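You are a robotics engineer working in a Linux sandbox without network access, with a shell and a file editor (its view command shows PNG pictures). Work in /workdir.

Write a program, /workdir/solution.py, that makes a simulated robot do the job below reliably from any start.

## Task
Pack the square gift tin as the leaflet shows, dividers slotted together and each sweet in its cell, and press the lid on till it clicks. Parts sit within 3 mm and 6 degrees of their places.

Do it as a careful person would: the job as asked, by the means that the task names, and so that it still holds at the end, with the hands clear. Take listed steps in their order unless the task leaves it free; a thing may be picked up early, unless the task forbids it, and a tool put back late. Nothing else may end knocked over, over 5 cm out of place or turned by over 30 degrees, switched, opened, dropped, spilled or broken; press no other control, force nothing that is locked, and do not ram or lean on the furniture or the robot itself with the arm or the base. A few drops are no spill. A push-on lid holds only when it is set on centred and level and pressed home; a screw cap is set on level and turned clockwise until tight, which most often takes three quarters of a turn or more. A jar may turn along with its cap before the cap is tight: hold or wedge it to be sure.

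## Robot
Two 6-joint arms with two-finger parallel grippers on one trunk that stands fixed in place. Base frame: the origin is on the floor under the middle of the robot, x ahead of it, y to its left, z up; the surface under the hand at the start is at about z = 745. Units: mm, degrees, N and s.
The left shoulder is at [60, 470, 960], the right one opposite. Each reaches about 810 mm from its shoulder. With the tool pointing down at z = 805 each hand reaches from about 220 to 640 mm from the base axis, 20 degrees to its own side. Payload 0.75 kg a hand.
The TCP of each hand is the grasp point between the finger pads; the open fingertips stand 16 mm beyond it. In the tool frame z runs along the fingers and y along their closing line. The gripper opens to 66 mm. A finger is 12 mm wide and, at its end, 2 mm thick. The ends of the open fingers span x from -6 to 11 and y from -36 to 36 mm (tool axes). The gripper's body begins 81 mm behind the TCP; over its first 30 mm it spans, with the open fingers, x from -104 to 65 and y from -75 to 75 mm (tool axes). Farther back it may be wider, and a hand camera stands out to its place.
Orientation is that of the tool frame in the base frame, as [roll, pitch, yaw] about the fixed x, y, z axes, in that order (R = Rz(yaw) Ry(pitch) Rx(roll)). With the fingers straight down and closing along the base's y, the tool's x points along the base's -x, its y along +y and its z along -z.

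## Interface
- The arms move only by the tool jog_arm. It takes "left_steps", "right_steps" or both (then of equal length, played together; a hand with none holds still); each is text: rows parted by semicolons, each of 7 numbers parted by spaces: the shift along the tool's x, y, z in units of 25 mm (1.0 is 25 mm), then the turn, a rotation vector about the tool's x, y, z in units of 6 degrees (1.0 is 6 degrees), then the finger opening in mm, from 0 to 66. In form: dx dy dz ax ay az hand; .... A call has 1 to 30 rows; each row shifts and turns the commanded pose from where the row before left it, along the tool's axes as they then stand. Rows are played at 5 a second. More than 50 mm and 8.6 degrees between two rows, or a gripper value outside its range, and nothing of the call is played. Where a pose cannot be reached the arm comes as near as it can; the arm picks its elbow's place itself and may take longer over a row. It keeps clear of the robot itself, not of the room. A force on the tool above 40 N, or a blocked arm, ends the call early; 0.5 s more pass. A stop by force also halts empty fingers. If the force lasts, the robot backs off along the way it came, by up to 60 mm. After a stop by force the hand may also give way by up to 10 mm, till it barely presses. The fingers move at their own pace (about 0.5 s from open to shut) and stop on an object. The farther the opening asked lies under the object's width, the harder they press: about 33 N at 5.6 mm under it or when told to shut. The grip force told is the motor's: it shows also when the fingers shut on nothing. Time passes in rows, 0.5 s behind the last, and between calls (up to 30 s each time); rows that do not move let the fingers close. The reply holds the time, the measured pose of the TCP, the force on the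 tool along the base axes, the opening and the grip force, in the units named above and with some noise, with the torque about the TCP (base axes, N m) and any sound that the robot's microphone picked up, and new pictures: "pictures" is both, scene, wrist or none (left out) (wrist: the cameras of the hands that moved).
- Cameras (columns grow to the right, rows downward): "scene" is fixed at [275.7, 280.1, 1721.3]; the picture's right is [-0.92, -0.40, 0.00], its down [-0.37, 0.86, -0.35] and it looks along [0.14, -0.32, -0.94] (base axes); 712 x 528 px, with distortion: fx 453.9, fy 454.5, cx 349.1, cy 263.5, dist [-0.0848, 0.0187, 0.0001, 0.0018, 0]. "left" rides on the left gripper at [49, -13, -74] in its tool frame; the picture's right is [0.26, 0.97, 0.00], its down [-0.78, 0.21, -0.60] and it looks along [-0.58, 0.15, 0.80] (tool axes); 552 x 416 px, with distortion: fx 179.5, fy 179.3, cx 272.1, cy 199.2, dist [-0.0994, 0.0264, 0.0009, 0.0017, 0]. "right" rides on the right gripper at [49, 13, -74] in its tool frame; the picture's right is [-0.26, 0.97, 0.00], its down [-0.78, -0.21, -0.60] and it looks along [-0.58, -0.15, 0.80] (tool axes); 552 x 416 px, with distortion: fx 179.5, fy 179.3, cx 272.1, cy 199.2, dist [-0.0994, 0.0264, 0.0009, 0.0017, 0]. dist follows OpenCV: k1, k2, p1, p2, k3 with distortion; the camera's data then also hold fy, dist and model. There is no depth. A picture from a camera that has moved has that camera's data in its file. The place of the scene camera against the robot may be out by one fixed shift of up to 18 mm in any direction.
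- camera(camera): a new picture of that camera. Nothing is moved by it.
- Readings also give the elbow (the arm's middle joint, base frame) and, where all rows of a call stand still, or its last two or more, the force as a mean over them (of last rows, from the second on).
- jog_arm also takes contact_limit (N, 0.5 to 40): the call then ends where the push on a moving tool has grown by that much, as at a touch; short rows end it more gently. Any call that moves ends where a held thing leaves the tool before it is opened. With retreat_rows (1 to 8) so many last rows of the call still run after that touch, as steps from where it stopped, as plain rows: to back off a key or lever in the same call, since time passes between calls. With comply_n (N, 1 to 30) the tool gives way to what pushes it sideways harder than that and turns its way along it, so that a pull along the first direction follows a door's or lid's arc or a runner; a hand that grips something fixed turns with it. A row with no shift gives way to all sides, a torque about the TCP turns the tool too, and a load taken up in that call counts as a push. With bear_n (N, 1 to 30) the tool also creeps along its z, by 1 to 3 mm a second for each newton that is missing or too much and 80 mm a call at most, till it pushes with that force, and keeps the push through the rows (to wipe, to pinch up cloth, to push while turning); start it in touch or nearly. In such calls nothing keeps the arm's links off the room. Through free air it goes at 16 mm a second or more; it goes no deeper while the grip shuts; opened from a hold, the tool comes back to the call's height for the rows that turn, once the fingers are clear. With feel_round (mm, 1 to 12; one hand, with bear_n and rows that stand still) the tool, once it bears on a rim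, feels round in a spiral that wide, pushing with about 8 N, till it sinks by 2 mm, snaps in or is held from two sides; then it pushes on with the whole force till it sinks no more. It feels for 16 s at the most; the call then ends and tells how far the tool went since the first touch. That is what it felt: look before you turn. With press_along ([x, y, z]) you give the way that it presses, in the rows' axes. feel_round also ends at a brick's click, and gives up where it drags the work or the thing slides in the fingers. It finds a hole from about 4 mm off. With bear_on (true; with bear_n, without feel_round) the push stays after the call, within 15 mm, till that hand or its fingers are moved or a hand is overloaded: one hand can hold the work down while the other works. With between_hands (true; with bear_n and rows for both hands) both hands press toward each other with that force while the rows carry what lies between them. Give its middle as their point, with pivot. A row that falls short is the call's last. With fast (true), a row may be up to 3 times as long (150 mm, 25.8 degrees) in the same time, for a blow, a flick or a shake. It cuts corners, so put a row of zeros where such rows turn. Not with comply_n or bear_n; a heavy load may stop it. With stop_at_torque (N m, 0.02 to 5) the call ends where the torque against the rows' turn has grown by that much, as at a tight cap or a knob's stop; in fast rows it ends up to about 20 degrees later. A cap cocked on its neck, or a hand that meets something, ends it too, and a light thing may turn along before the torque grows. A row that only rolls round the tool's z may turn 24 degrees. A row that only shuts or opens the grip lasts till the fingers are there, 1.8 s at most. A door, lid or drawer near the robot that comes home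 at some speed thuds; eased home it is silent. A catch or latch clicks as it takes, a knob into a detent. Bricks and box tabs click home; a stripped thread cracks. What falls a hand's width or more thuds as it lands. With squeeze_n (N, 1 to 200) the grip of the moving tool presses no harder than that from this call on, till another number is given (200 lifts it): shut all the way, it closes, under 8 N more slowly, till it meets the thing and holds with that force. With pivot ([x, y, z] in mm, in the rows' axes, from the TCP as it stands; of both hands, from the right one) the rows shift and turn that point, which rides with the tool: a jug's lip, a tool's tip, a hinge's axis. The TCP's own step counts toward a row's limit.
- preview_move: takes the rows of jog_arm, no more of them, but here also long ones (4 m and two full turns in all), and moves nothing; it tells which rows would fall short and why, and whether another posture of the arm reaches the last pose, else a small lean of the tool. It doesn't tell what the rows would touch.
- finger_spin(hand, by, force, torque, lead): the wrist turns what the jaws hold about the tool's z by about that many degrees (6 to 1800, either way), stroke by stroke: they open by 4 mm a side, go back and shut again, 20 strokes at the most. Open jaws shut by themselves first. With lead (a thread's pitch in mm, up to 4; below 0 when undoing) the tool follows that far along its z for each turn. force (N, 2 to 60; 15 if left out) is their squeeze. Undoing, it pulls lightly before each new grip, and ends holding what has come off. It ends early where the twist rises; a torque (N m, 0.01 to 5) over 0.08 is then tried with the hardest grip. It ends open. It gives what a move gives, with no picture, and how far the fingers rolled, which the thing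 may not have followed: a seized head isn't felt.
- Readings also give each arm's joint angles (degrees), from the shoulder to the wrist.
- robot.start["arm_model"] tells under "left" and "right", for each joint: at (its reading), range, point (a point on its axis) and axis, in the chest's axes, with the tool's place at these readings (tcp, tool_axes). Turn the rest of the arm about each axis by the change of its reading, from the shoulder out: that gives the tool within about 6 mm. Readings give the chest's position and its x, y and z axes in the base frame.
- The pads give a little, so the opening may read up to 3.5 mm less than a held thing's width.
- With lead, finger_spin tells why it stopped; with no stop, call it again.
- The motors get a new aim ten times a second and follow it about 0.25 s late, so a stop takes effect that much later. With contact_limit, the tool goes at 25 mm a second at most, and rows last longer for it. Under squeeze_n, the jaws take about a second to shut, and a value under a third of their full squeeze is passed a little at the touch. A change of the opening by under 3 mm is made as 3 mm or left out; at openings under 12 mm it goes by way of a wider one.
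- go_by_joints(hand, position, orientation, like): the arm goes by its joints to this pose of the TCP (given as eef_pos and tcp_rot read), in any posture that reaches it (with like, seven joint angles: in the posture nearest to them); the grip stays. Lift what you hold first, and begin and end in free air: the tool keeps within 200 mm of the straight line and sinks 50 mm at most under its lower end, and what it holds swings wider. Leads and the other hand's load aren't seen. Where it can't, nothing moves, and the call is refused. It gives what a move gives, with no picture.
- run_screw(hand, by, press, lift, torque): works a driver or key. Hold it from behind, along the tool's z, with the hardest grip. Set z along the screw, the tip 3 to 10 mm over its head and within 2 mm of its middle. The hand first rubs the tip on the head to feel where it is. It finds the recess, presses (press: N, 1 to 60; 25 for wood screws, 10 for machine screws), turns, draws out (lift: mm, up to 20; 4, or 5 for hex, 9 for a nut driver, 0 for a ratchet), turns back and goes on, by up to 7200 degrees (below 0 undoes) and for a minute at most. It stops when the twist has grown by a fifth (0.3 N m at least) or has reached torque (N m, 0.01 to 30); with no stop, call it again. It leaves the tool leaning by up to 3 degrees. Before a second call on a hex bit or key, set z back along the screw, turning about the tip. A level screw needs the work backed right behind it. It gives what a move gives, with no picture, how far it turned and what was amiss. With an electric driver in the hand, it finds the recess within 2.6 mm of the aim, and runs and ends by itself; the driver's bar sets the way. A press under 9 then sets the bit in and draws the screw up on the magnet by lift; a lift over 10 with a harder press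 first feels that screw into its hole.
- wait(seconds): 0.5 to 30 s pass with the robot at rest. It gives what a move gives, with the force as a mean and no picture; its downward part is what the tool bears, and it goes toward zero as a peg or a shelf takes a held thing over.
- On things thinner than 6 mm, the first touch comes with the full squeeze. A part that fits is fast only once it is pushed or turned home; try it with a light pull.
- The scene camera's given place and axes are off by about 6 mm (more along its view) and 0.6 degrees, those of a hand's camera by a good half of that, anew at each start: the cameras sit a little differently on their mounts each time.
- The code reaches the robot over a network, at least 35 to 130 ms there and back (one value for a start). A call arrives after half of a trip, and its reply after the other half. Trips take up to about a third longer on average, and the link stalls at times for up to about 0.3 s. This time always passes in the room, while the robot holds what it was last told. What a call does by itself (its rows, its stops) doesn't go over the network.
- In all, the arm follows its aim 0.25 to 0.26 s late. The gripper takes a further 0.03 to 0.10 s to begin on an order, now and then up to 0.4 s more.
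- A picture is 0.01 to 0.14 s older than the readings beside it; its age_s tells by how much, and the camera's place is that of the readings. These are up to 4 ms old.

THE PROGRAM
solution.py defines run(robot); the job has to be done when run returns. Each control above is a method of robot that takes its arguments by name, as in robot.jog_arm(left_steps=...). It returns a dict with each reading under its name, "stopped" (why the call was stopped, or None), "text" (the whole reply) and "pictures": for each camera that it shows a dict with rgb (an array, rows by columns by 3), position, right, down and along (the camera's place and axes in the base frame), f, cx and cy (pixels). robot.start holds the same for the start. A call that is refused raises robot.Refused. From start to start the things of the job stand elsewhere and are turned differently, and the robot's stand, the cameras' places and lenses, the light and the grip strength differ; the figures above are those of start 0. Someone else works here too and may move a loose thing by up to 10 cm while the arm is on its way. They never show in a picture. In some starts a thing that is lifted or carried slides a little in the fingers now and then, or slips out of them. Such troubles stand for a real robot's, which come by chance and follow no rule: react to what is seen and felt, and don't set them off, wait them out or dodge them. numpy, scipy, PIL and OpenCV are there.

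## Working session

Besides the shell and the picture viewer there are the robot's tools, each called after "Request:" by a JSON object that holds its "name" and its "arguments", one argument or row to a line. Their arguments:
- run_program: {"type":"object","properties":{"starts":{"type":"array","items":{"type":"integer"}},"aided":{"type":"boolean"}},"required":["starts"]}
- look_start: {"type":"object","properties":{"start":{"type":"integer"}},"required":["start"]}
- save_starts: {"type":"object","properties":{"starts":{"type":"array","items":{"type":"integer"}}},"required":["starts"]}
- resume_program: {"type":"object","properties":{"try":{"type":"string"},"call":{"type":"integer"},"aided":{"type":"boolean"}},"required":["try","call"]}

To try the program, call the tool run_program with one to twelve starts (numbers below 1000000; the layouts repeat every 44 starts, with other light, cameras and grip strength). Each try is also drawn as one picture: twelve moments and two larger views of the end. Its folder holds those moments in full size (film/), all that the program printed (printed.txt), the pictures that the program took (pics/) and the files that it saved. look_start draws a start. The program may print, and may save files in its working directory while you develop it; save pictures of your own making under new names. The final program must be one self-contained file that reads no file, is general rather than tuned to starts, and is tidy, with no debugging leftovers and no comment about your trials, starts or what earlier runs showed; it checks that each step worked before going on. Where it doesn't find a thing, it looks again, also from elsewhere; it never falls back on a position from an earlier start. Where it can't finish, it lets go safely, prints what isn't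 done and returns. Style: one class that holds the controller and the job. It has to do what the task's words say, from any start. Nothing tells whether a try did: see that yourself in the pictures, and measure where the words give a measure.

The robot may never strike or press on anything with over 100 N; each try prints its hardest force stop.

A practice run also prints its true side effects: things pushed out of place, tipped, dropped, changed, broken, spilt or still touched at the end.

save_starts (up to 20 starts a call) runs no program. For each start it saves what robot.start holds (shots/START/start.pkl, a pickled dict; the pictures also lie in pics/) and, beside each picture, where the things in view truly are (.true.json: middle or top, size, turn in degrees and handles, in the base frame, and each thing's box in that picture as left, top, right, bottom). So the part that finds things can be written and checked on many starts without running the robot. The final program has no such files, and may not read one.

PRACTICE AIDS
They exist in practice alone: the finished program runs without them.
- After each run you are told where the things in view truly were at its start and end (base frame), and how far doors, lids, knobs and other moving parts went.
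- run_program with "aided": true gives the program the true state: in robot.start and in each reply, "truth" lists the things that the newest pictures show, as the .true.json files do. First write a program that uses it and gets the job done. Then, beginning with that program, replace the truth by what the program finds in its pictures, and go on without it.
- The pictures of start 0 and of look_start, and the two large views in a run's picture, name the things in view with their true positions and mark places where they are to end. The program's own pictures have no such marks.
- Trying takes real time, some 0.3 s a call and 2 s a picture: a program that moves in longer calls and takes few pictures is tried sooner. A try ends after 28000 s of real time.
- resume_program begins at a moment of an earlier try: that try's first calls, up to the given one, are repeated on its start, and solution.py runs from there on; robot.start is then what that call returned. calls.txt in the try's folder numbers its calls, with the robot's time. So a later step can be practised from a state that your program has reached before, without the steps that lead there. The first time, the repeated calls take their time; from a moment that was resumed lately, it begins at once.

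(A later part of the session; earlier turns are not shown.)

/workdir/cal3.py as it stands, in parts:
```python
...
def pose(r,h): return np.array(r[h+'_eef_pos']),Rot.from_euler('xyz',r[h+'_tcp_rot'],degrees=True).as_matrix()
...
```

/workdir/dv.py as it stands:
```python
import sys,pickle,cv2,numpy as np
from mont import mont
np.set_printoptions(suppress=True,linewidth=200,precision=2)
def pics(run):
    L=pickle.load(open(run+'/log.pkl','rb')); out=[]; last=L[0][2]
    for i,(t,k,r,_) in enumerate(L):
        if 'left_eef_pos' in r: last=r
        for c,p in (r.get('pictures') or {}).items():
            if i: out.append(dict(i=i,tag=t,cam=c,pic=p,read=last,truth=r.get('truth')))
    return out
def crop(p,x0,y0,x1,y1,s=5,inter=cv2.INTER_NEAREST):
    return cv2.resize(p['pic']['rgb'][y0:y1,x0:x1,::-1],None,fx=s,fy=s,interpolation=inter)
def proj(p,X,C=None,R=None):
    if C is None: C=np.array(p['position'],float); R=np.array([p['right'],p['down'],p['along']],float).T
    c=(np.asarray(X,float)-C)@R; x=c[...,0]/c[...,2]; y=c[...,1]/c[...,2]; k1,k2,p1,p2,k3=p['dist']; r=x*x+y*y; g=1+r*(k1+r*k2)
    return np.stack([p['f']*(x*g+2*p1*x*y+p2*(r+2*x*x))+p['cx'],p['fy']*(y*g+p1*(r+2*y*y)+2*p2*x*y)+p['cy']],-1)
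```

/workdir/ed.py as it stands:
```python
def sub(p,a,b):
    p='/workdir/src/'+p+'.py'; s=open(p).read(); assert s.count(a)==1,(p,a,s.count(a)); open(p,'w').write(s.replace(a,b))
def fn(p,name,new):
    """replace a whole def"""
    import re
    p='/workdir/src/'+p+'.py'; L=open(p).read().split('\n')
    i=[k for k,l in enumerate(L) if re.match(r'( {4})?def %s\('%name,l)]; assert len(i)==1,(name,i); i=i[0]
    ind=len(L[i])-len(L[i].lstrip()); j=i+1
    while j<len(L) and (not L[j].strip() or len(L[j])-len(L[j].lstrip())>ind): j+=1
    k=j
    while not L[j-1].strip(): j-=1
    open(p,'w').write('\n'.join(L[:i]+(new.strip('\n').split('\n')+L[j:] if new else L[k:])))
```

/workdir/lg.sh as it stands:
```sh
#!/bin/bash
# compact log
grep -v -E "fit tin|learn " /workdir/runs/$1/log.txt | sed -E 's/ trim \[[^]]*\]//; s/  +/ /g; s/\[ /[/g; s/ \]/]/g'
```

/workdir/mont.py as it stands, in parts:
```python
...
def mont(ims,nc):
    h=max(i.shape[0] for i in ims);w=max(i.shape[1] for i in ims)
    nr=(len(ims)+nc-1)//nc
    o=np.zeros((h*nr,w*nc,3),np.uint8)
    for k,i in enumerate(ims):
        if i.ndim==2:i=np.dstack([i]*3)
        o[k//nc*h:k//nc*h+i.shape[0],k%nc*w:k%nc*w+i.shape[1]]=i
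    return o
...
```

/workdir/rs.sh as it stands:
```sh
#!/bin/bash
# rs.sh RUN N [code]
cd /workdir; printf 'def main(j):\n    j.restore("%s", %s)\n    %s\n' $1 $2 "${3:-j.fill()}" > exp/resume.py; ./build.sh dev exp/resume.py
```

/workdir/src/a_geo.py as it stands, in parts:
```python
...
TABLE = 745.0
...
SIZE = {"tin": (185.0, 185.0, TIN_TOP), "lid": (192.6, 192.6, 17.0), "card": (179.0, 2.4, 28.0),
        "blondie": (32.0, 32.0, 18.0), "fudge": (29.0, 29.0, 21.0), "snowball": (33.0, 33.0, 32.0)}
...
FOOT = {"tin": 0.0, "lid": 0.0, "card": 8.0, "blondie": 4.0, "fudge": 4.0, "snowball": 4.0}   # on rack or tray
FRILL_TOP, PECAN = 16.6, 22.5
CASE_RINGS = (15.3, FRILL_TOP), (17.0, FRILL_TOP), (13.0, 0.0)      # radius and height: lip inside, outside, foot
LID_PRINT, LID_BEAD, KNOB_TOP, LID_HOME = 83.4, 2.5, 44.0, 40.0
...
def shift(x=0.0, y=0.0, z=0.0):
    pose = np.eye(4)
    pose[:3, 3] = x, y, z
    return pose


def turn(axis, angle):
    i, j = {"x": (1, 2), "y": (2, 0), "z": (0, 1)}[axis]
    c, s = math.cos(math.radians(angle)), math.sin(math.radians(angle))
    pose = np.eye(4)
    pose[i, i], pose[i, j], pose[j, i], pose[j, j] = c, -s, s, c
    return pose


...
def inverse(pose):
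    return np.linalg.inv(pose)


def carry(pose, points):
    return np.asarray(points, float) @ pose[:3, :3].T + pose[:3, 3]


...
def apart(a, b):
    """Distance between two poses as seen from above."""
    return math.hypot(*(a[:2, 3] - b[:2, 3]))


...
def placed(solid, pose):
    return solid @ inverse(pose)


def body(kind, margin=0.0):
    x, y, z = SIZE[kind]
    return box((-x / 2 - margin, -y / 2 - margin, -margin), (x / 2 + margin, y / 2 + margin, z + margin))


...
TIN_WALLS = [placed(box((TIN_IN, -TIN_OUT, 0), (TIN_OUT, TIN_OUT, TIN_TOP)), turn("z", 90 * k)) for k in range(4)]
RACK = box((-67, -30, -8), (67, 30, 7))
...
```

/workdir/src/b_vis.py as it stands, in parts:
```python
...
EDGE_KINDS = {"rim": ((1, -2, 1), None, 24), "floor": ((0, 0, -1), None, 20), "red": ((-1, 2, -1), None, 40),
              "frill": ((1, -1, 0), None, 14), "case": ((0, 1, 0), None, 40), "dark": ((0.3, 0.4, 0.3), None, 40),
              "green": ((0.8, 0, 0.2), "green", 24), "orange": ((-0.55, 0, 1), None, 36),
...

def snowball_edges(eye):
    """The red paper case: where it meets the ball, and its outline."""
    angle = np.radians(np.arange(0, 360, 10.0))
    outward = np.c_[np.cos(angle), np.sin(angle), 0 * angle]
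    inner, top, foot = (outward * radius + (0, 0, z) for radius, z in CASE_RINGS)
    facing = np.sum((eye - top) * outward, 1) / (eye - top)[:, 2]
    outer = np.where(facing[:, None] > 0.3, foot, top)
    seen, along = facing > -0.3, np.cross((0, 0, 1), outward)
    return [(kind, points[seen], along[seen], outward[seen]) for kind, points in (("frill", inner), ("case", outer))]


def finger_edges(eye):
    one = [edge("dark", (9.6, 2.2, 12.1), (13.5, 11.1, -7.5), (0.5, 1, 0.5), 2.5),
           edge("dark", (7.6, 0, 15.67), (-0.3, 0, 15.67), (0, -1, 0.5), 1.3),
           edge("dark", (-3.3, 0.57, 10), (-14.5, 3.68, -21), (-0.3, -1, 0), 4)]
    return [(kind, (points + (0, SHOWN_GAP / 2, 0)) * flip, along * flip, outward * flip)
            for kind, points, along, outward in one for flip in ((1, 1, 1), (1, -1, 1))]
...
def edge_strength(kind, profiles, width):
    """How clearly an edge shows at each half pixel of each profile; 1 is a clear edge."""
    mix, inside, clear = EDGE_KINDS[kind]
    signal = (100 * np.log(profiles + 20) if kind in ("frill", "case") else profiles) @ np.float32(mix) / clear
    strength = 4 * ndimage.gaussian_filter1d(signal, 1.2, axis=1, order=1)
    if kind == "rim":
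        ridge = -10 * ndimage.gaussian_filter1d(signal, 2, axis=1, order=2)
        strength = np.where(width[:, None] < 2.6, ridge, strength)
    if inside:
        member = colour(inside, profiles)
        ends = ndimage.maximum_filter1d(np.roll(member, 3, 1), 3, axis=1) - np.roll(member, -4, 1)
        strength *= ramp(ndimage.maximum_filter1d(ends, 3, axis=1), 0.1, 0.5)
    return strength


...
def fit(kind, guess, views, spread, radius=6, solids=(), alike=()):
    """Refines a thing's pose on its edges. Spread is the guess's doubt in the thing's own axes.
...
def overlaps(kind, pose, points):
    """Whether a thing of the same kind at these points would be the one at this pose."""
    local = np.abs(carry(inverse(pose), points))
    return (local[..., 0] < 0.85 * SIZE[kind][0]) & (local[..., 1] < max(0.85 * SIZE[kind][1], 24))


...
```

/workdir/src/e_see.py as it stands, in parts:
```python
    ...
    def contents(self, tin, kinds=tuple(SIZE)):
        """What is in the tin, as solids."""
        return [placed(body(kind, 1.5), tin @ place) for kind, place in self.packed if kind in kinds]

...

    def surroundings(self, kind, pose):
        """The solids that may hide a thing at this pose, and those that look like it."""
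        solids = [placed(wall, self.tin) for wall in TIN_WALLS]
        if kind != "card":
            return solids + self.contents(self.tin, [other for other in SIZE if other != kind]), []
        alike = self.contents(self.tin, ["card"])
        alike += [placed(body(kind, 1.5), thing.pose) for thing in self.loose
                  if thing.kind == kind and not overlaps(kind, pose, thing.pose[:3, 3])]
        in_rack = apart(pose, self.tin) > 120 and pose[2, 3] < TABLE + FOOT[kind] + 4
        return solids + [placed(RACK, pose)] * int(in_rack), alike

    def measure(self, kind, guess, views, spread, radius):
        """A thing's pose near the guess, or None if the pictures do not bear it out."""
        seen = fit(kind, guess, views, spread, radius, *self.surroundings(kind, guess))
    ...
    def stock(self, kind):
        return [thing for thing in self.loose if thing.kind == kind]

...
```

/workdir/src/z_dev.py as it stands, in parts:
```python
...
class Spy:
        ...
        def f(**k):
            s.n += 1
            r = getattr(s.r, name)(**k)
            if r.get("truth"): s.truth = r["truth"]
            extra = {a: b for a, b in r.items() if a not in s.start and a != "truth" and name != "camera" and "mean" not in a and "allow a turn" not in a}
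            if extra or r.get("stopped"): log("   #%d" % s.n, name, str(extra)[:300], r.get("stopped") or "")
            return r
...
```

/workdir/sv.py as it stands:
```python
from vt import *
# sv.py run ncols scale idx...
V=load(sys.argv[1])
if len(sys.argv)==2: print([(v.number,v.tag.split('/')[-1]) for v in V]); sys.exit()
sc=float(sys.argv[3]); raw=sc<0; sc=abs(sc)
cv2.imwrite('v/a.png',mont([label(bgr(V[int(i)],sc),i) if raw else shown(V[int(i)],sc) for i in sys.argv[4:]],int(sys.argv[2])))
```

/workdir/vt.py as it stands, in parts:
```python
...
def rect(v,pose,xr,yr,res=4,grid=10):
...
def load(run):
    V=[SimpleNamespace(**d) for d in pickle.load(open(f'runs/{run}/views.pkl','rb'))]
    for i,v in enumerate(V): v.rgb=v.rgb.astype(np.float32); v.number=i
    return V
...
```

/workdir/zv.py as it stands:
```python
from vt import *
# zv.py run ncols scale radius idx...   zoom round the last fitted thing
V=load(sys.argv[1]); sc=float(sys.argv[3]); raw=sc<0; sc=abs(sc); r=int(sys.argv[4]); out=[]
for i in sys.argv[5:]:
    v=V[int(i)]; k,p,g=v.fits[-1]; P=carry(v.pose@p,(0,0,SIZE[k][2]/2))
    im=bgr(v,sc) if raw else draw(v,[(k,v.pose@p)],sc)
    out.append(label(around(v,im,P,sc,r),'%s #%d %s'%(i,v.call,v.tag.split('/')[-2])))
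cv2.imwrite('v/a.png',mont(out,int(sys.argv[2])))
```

View /workdir/v/a.png

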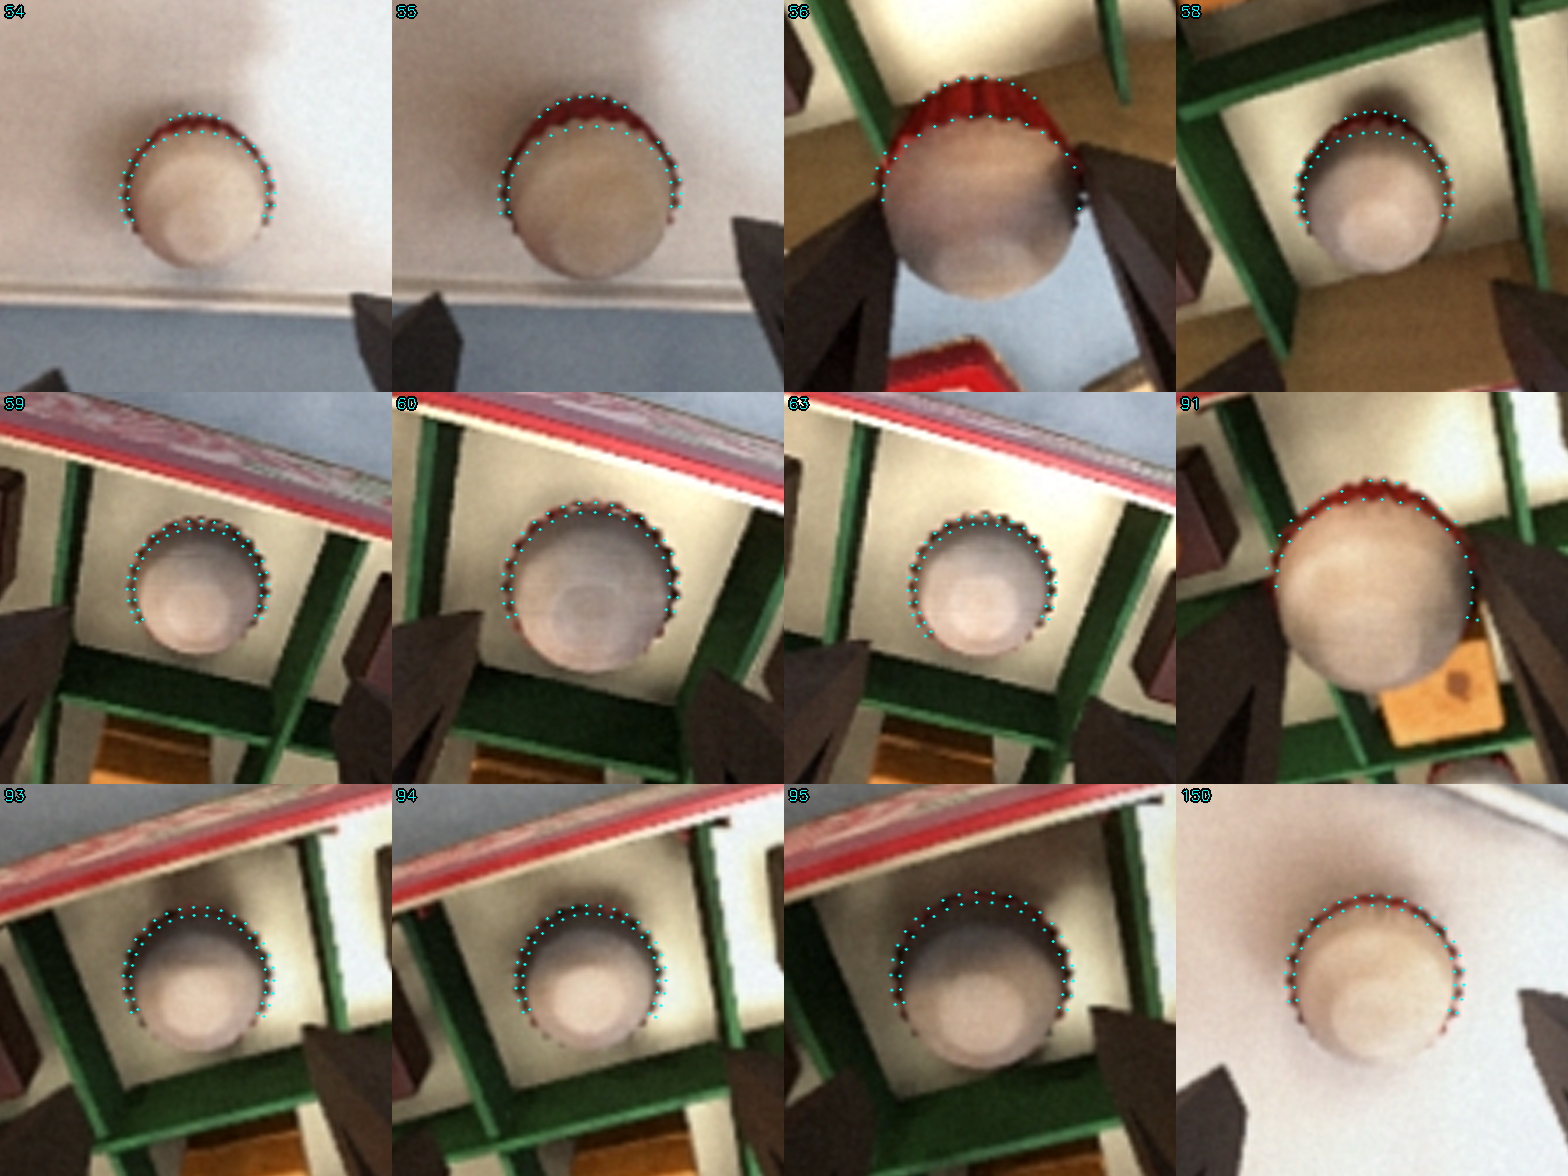

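```bash
cd /workdir && python - <<'E'
from ed import *
fn('b_vis','snowball_edges','''
def snowball_edges(eye):
    """Where the red paper case meets the ball, the outline of the case, and that of the ball over it."""
    angle = np.radians(np.arange(0, 360, 10.0))
    outward = np.c_[np.cos(angle), np.sin(angle), 0 * angle]
    inner, top, foot = (outward * radius + (0, 0, z) for radius, z in CASE_RINGS)
    facing = np.sum((eye - top) * outward, 1) / (eye - top)[:, 2]
    outer = np.where(facing[:, None] > 0.3, foot, top)
    near, along = facing > -0.3, np.cross((0, 0, 1), outward)
    sight = eye - (0, 0, FRILL_TOP)
    frame, sine = Rotation.align_vectors([sight], [(0, 0, 1)])[0], BALL_RADIUS / np.linalg.norm(sight)
    normal = frame.apply(outward * math.sqrt(1 - sine ** 2) + (0, 0, sine))
    far = normal[:, 2] > 0.3
    return [("frill", inner[near], along[near], outward[near]), ("case", outer[near], along[near], outward[near]),
            ("any", normal[far] * BALL_RADIUS + (0, 0, FRILL_TOP), frame.apply(along)[far], normal[far])]
''')
sub('a_geo','FRILL_TOP, PECAN = 16.6, 22.5','BALL_RADIUS, FRILL_TOP, PECAN = 15.5, 16.6, 22.5')
sub('b_vis','''"case": ((0, 1, 0), None, 40),''','''"case": ((0, 1, 0), None, 40), "any": ((1, 1, 1), None, 30),
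             ''')
sub('b_vis','''    if kind == "rim":
        ridge''','''    if kind == "any":
        strength = 4 * np.linalg.norm(ndimage.gaussian_filter1d(profiles, 1.2, axis=1, order=1), axis=2) / clear
    if kind == "rim":
        ridge''')
E
python -c "import scipy;print(scipy.__version__)"; python t13.py 016_start0 snowball 54 55 56 58 59 60 63 150 93 94 95 91
```

```text
1.16.1
pick 16 mean [ 1.73  0.55  0.61 44.88  0.79] sd [0.86 1.21 0.43 5.64 0.09] min [ 0.58 -1.44 -0.16 36.    0.67] max [ 3.15  1.97  1.03 52.    0.91]
follow_cell 74 mean [-0.65  0.12  0.41 38.16  0.81] sd [1.11 0.62 3.63 5.12 0.1 ] min [ -9.19  -0.95 -21.35   6.     0.18] max [ 0.38  2.1   2.38 44.    0.91]
inspect_cell 34 mean [-0.86  0.33 -0.27 39.85  0.67] sd [0.44 0.59 0.35 5.81 0.1 ] min [-1.54 -0.85 -0.65 31.    0.53] max [ 0.03  1.16  0.78 51.    0.86]
pick_cell 60 mean [-0.58  0.09 -0.32 41.7   0.72] sd [1.36 0.74 0.28 7.18 0.13] min [-3.05 -1.29 -0.82 30.    0.49] max [ 2.26  1.19  0.34 54.    0.95]
```

View /workdir/v/a.png

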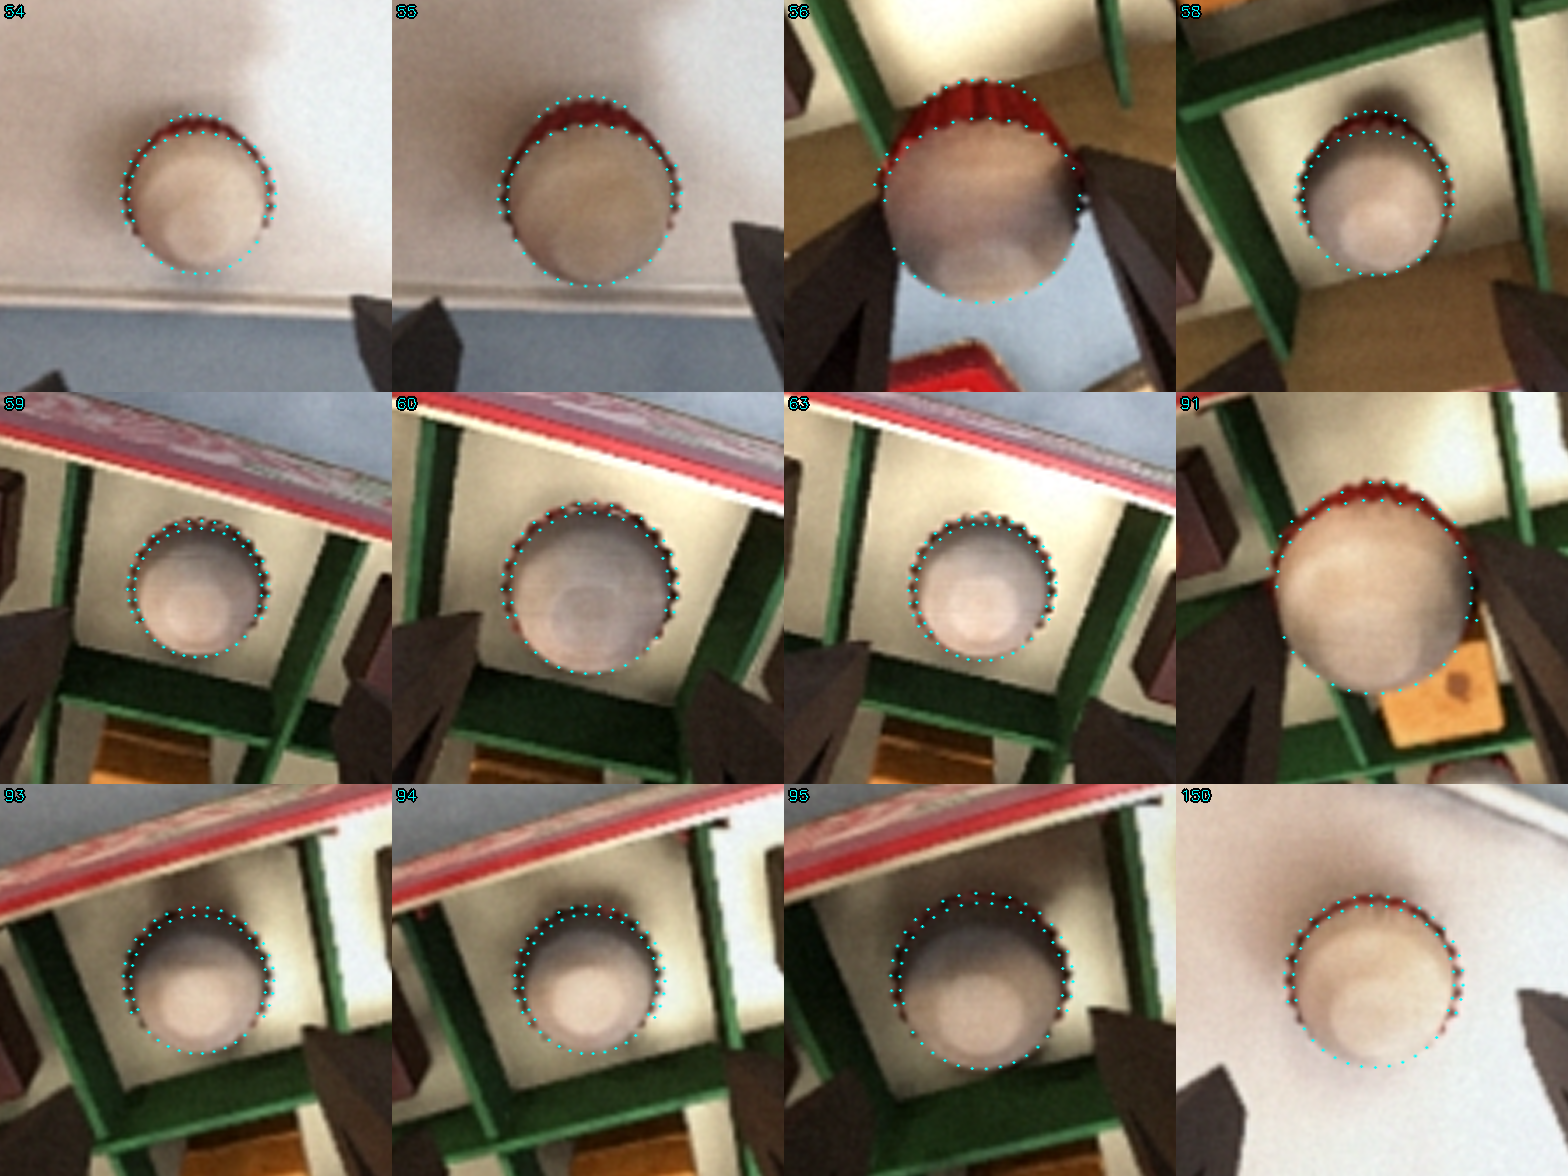

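```bash
cd /workdir && cat > t14.py <<'E'
from vt import *
import vt
V=[v for v in load('016_start0') if any(f[0]=='snowball' for f in v.fits) and 'stock' not in v.tag][:-1:3]
for v in V: v.p=fit('snowball',v.pose@v.fits[-1][1],[v],(4,4,.5,.2,.2,3),14).pose
def ev(x):
    vt.CASE_RINGS=(x[0],x[1]),(x[2],x[1]),(x[3],0); vt.BALL_RADIUS=x[4]; vt.FRILL_TOP=x[5]
    return np.mean([np.trace(fit('snowball',v.p,[v],(2,2,.3,.2,.2,3),4).information[:2,:2])*(np.linalg.norm((v.p-v.pose)[:3,3])/150)**2 for v in V])
x=np.array([15.3,16.6,17,13,15.5,16.6]); b=ev(x); print(b)
for st in (.6,.3,.3):
    for i in range(6):
        for d in (st,-st):
            y=x.copy(); y[i]+=d; e=ev(y)
            if e>b: x,b=y,e; break
    print(x,b)
E
python t14.py; python zv.py 016_start0 4 3 65 18 19 24 28 29 21 34 36
```

```text
96.03164793648787
[15.3 16.  16.4 13.6 15.5 16.6] 107.62460947556045
[15.  16.  16.4 13.6 15.8 16.6] 115.18973398489865
[15.  16.3 16.4 13.6 15.8 16.6] 116.04424494381807
```

View /workdir/v/a.png

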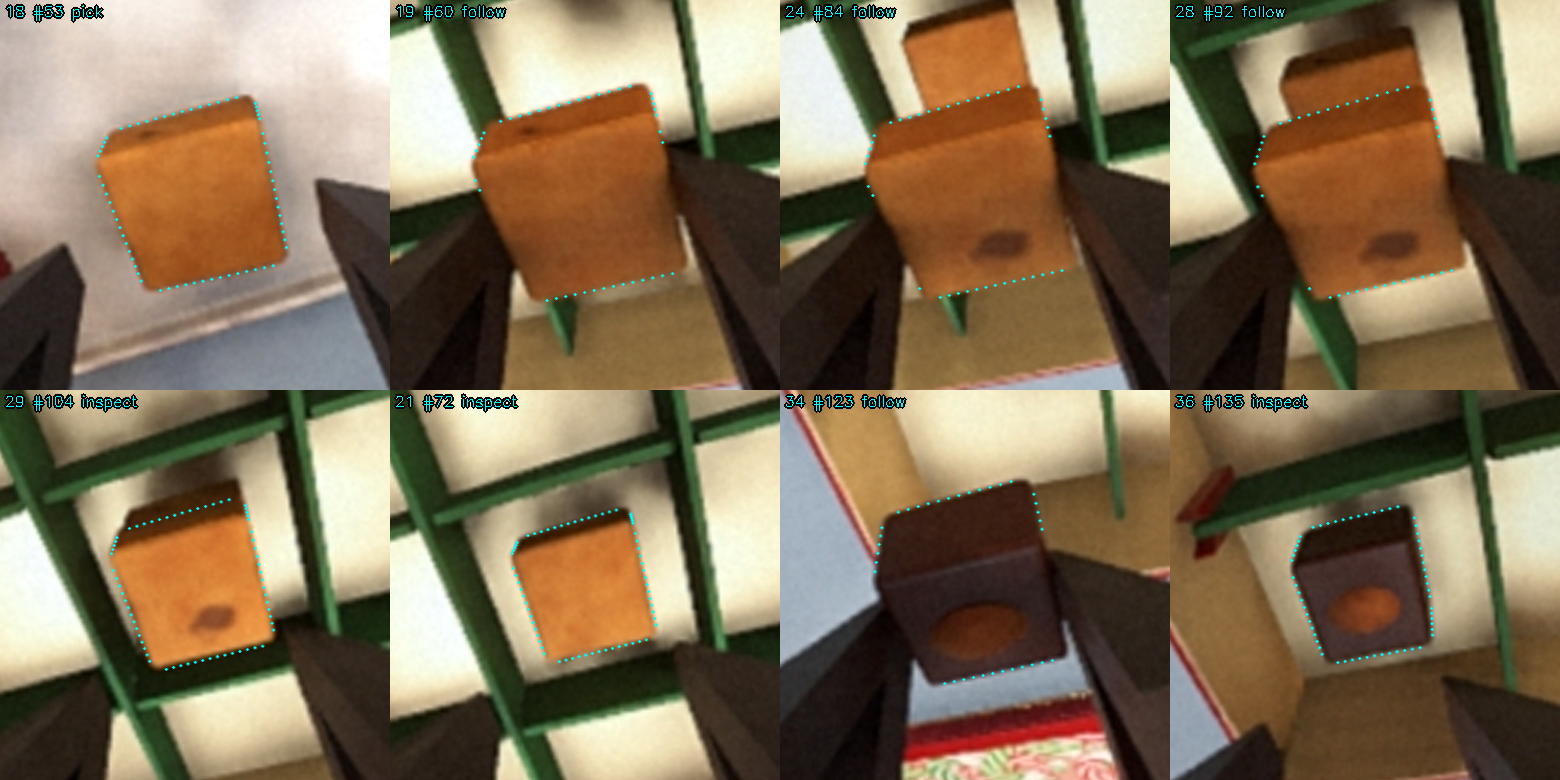

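```bash
cd /workdir && python - <<'E'
from ed import *
sub('a_geo','15.5, 16.6, 22.5','15.5, 16.4, 22.5')
sub('a_geo','(15.3, FRILL_TOP), (17.0, FRILL_TOP), (13.0, 0.0)','(15.1, FRILL_TOP), (16.6, FRILL_TOP), (13.4, 0.0)')
fn('e_see','surroundings','''
    def surroundings(self, kind, pose):
        """The solids that may hide a thing at this pose, and those that look like it."""
        solids = [placed(wall, self.tin) for wall in TIN_WALLS]
        solids += self.contents(self.tin, [other for other in SIZE if other != kind])
        alike = self.contents(self.tin, [kind])
        if kind == "card":
            alike += [placed(body(kind, 1.5), thing.pose) for thing in self.stock(kind)
                      if not overlaps(kind, pose, thing.pose[:3, 3])]
            if apart(pose, self.tin) > 120 and pose[2, 3] < TABLE + FOOT[kind] + 4:
                solids.append(placed(RACK, pose))
        return solids, alike
''')
E
for k in snowball blondie fudge; do python t13.py 016_start0 $k; done; ./rs.sh 016_start0 434
```

```text
pick 16 mean [ 2.04  0.44  0.9  48.94  0.86] sd [0.85 1.22 0.43 4.92 0.08] min [ 0.86 -1.53  0.13 42.    0.75] max [ 3.38  1.9   1.32 56.    0.98]
follow_cell 74 mean [-0.35  0.11  1.03 40.34  0.83] sd [1.15 0.6  3.71 6.18 0.11] min [ -9.13  -0.89 -21.11   4.     0.11] max [ 0.77  1.96  2.98 47.    0.94]
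inspect_cell 34 mean [-0.54  0.36 -0.17 48.35  0.8 ] sd [0.43 0.53 0.33 4.59 0.07] min [-1.2  -0.68 -0.49 37.    0.62] max [ 0.36  1.08  0.88 56.    0.92]
pick_cell 60 mean [-0.29  0.26 -0.11 47.33  0.81] sd [1.37 0.73 0.28 5.41 0.1 ] min [-2.76 -1.13 -0.45 38.    0.64] max [ 2.55  1.27  0.68 57.    0.98]
pick 8 mean [ 1.46  1.03 -1.18 66.    1.  ] sd [1.23 0.36 1.09 0.   0.  ] min [ 0.2   0.62 -2.56 66.    1.  ] max [ 2.76  1.39  0.15 66.    1.  ]
follow_cell 14 mean [-0.91  0.57 -0.61 28.43  0.69] sd [0.37 0.36 0.52 7.25 0.17] min [-1.41  0.07 -1.31 20.    0.49] max [-0.22  1.32  0.18 40.    0.95]
inspect_cell 4 mean [-1.01 -0.04 -9.07 49.    0.74] sd [ 0.54  0.02  8.74 16.    0.24] min [ -1.57  -0.06 -17.82  33.     0.5 ] max [-0.46 -0.01 -0.33 65.    0.98]
pick 16 mean [ 1.42  0.38 -0.74 59.62  0.99] sd [0.79 1.13 0.32 0.7  0.01] min [ 0.14 -1.53 -1.24 58.    0.97] max [ 2.47  1.75 -0.23 60.    1.  ]
follow_cell 16 mean [-0.93  0.75 -0.48 33.38  0.94] sd [0.78 1.7  0.6  1.58 0.06] min [-2.18 -1.41 -0.96 31.    0.84] max [ 0.14  3.28  0.7  35.    1.  ]
inspect_cell 8 mean [-0.37  0.38 -0.37 51.5   0.86] sd [0.5  0.75 0.02 5.12 0.09] min [-1.04 -0.84 -0.4  47.    0.78] max [ 0.39  1.2  -0.32 60.    1.  ]
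1507 solution.py
```

Request:
{"name": "resume_program", "arguments": {
  "try": "016_start0",
  "call": 434,
  "aided": true
}}

```text
start 0: the program ran to its end; ended at 1050 s after 180 calls; force stops 0; side effects: sw lid is still touched; picture: runs/017_start0/film.png
truly, at the start (base frame, mm): square gift tin middle [523.0, 1.0, 772.0], turned -34.0 degrees; card divider middle [297.0, 256.0, 767.0], turned -70.0 degrees; card divider middle [334.0, 270.0, 767.0], turned -70.0 degrees; card divider middle [372.0, 284.0, 767.0], turned -70.0 degrees; card divider middle [410.0, 297.0, 767.0], turned -70.0 degrees; pecan fudge square middle [360.0, -211.0, 762.0], turned -101.0 degrees; pecan fudge square middle [417.0, -307.0, 762.0], turned -94.0 degrees; pecan fudge square middle [488.0, -220.0, 762.0], turned -87.0 degrees; pecan fudge square middle [478.0, -340.0, 762.0], turned -101.0 degrees; snowball cookie middle [355.0, -271.0, 765.0], turned -94.0 degrees; snowball cookie middle [422.0, -244.0, 765.0], turned -87.0 degrees; snowball cookie middle [483.0, -280.0, 765.0], turned -101.0 degrees; snowball cookie middle [544.0, -317.0, 765.0], turned -94.0 degrees; blondie square middle [351.0, -330.0, 758.0], turned -87.0 degrees; blondie square middle [549.0, -253.0, 758.0], turned -101.0 degrees; square tin lid middle [565.0, 267.0, 767.0], turned -93.0 degrees
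truly, at the end (base frame, mm): square gift tin middle [388.0, -19.0, 772.0], turned -11.0 degrees; pecan fudge square middle [415.0, -312.0, 762.0], turned -92.0 degrees; square tin lid middle [387.0, -19.0, 830.0], turned -101.0 degrees; oblong serving dish middle [451.0, -278.0, 750.0], turned -94.0 degrees; divider holder middle [351.0, 276.0, 753.0], turned -70.0 degrees; gift tin leaflet middle [786.0, 66.0, 878.0], turned -91.0 degrees
#150 the tin is not where it was
#158 the tin is not where it was
#166 the tin is not where it was
Traceback (most recent call last):
  File "solution.py", line 1499, in run
    try: main(job)
         ~~~~^^^^^
  File "solution.py", line 1507, in main
    j.fill()
    ~~~~~~^^
  File "solution.py", line 1423, in fill
    self.persist(self.pack, kind, place)
    ~~~~~~~~~~~~^^^^^^^^^^^^^^^^^^^^^^^^
  File "solution.py", line 1324, in persist
    return step(*arguments)
  File "solution.py", line 1480, in pack
    s.snap((kind, place[:3, 3])); super().pack(kind, place)
                                  ~~~~~~~~~~~~^^^^^^^^^^^^^
  File "solution.py", line 1408, in pack
    {"card": self.slot_card, "lid": self.set_lid}.get(kind, self.set_sweet)(way)
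    ~~~~~~~~~~~~~~~~~~~~~~~~~~~~~~~~~~~~~~~~~~~~~~~~~~~~~~~~~~~~~~~~~~~~~~~^^^^^
  File "solution.py", line 1288, in set_lid
    self.follow(side, spread, watcher)
    ~~~~~~~~~~~^^^^^^^^^^^^^^^^^^^^^^^
  File "solution.py", line 1484, in follow
    p = super().follow(side, *a); r = inverse(s.tin) @ p
  File "solution.py", line 1135, in follow
    views = self.look_at_tin(side, *watcher)
  File "solution.py", line 1114, in look_at_tin
    raise RuntimeError("the tin is not where it was")
RuntimeError: the tin is not where it was
calls 180 sim 1050 real 269
```

```bash
cd /workdir && ./lg.sh 017_start0 | grep -E "SNAP|PICK|OFFSET|TROUBLE|stock" | cut -c1-170; sed -E 's/ trim \[[^]]*\]//; s/  +/ /g' runs/017_start0/log.txt | awk '/PICK left lid/,/TROUBLE/' | cut -c1-150; python sv.py 017_start0 | tail -c 600
```

```text
SNAP 436 ('snowball', array([0., -60., 4.])) t 733
 stock [('snowball', [533.0, -321.0], 0, 0.55), ('snowball', [345.0, -273.0], 0, 0.53), ('snowball', [472.0, -284.0], 0, 0.4), ('snowball', [411.0, -247.0], 0, 0.36)]
 PICK right snowball [533. -321.] [0. -60.] cost 5.6 lean 12 roll 0 0 yaw 15 turn -105
 OFFSET snowball [0. -60. 4.] [0.34 2.03 0.94 -0.05 0.04 0.1]
 PICK left snowball [391. 36.] [0. -60.] cost 2.5 lean 0 roll 0 0 yaw -102 turn -105
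 OFFSET snowball [0. -60. 4.] [-0.03 0.58 -0.2 -0.02 0.01 -0.04]
SNAP 491 ('snowball', array([-60., 0., 4.])) t 823
 PICK right snowball [472. -284.] [-60. 0.] cost 3.3 lean 4 roll 0 0 yaw 30 turn 150
 OFFSET snowball [-60. 0. 4.] [-0.75 -0.22 -0.49 0.05 -0.04 0.03]
SNAP 515 ('snowball', array([60., 0., 4.])) t 865
 PICK right snowball [411. -247.] [60. 0.] cost 1.5 lean 0 roll 0 0 yaw 30 turn 150
 OFFSET snowball [60. 0. 4.] [-0.79 -0.17 0. 0.02 0. -0.05]
SNAP 544 ('snowball', array([0., 60., 4.])) t 910
 PICK right snowball [345. -273.] [0. 60.] cost 1.0 lean 0 roll 0 0 yaw 30 turn -120
 OFFSET snowball [0. 60. 4.] [-0.32 -1.18 -0.03 0.03 -0.01 -0.04]
SNAP 565 ('lid', array([0., 0., 40.])) t 944
 PICK left lid [558. 261.] [0. 0.] cost 2.8 lean 8 roll 0 0 yaw -93 turn -90
TROUBLE the tin is not where it was
SNAP 587 ('lid', array([0., 0., 40.])) t 987
TROUBLE the tin is not where it was
SNAP 595 ('lid', array([0., 0., 40.])) t 1009
TROUBLE the tin is not where it was
SNAP 603 ('lid', array([0., 0., 40.])) t 1031
 PICK left lid [558. 261.] [0. 0.] cost 2.8 lean 8 roll 0 0 yaw -93 turn -90
 #132 move r [368.8 -77.1 845. ] miss [ 1.3 1.5 -1.1] F [4.3, 3.6, 0.1] gap 37.6
 #133 move r [ 360. -430. 1000.] miss [0. 1.6 1.6] F [0.9, 0.1, 0.9] gap 37.6
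 #134 fingers l (48,) {} 47.7 0.0
 #135 move l [559.3 259.7 845. ] miss [-3.6 0.9 -0.5] F [-4.4, 1.8, -1.5] gap 47.7
 #136 move l [559.3 259.7 825.9] miss [-1.9 -0.3 1. ] F [-4.6, 1.4, -0.8] gap 47.7
 fit lid [27] at [559.3 263.2 745.6] 86.7 d [ 2.7 -0.7 -0.2 -0.1 -0. 0.1] n 193 0.90
 #138 fingers l (43.0,) {} 42.7 0.1
 #139 move l [560.1 262.3 796.7] miss [-0.8 0.3 1.1] F [-2.6, 1.0, -0.9] gap 42.7
 fit lid [28] at [559.3 263. 745.8] 86.7 d [-0.2 -0. 0.2 0. 0.1 0. ] n 168 0.89
 #141 move l [560.1 262. 772.9] miss [-0.9 0.1 0.6] F [-2.3, 0.7, 0.0] gap 42.7
 #142 fingers l (0,) {} 26.5 33.1
 #143 fingers r (0,) {} 0.0 25.8
 #144 move r [ 259. -153.8 954.6] miss [-0.9 0.5 -0.8] F [0.3, 0.6, -0.9] gap 0.0
 fit tin [29] at [379.1 -21. 744.8] 168.3 d [-0. 0.2 -0.2 0. 0. -0.2] n 153 0.89
 #146 move l [559.4 261.4 842.9] miss [-0.8 1.4 -3.3] F [3.3, -1.1, -1.4] gap 26.5
 #147 move l [448.6 262.8 839.6] miss [ 0.7 0.2 -2.2] F [4.6, -3.0, -1.1] gap 26.5
 #148 move l [379.6 -21.7 842.7] miss [-0.7 -1.7 -1. ] F [-0.3, -0.6, -1.4] gap 26.5
 fit tin [30, 31] at [379.1 -21. 745. ] 168.3 d [-0. 0. 0. 0. 0. -0.] n 0 0.00
TROUBLE the tin is not where it was
look_at_tin'), (17, 'confirm'), (18, 'confirm'), (19, 'look_at_tin'), (20, 'look_at_tin'), (21, 'look_at_tin'), (22, 'confirm'), (23, 'confirm'), (24, 'look_at_tin'), (25, 'look_at_tin'), (26, 'look_at_tin'), (27, 'confirm'), (28, 'confirm'), (29, 'look_at_tin'), (30, 'look_at_tin'), (31, 'look_at_tin'), (32, 'look_around'), (33, 'look_at_tin'), (34, 'look_at_tin'), (35, 'look_at_tin'), (36, 'look_around'), (37, 'look_at_tin'), (38, 'look_at_tin'), (39, 'look_at_tin'), (40, 'look_around'), (41, 'look_at_tin'), (42, 'look_at_tin'), (43, 'look_at_tin'), (44, 'look_at_tin'), (45, 'look_at_tin')]
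```

```bash
cd /workdir && python sv.py 017_start0 3 1.1 28 29 30 31 32 34
```

```text
(no output)
```

View /workdir/v/a.png

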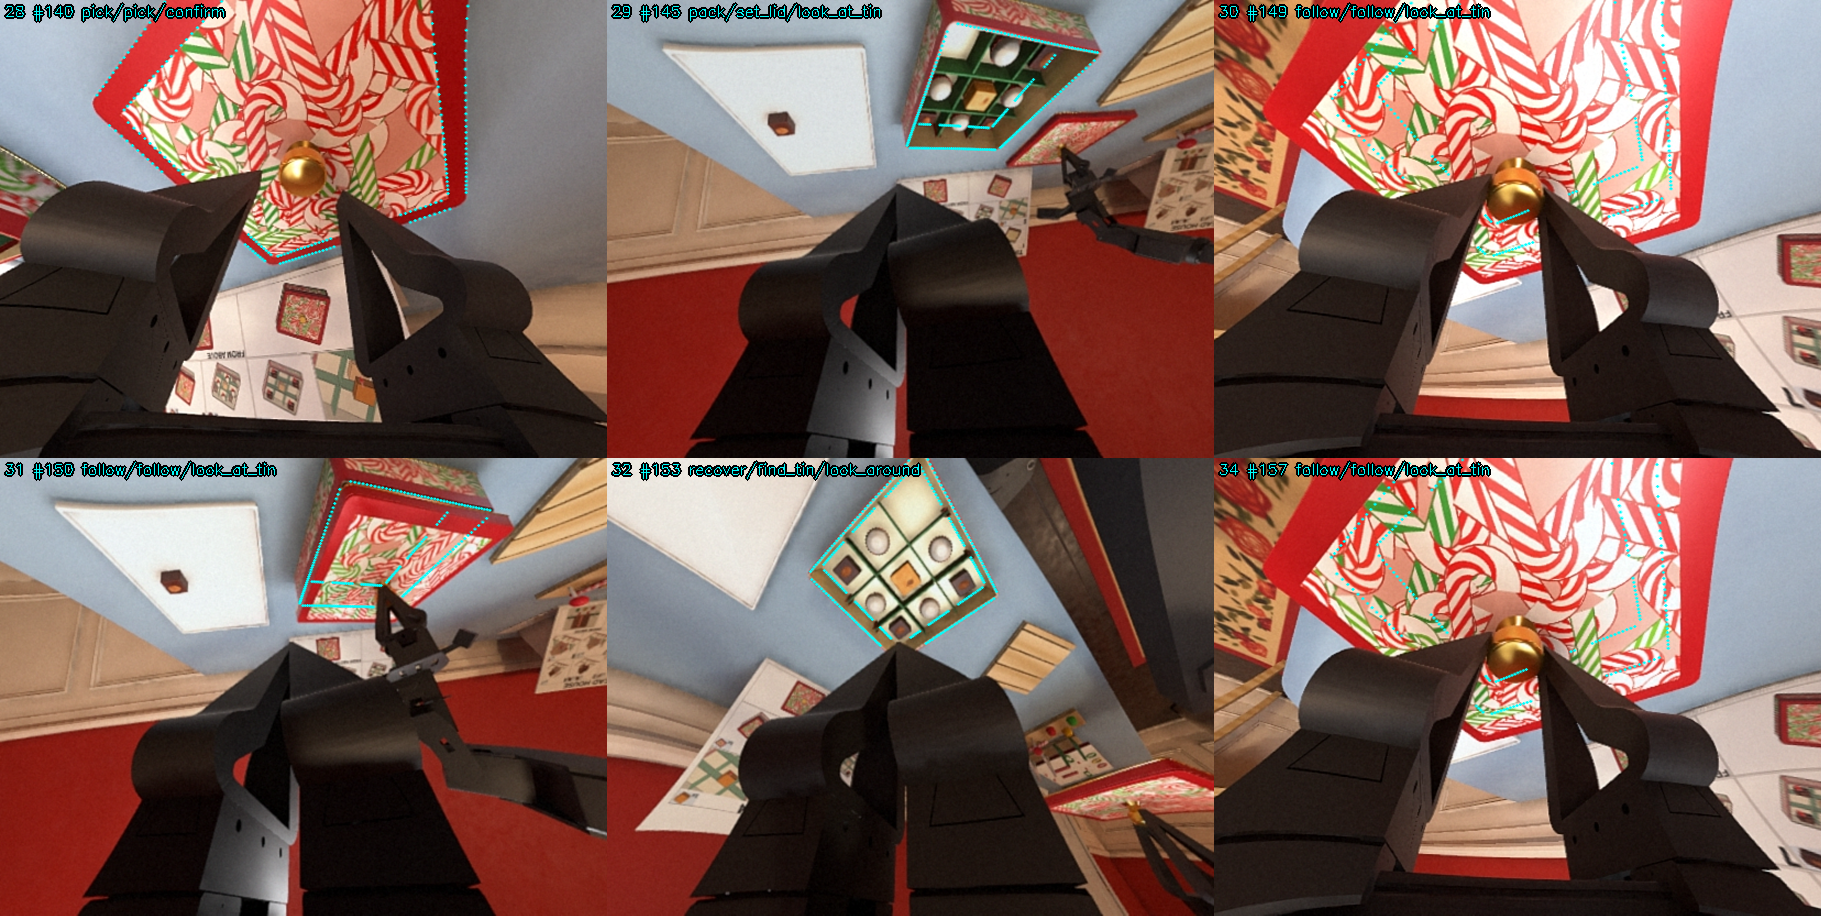

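```bash
cd /workdir && python - <<'E'
from vt import *
V=load('017_start0'); v=V[29]; tin=v.pose@v.fits[0][1]; ims=[]
W=load('016_start0'); w=W[3]; t2=w.pose@[f for f in w.fits if f[0]=='tin'][-1][1]
for v,tin in ((V[29],tin),(V[31],tin),(w,t2)):
  for k in range(4):
    P=tin@turn('z',90*k)
    if carry(inverse(P),v.pose[:3,3])[0]>100: ims.append(rect(v,P@shift(92.5)@turn('z',90)@turn('x',90),(-110,110),(-20,95),3.5))
cv2.imwrite('v/a.png',mont(ims,2))
E
```

```text
(no output)
```

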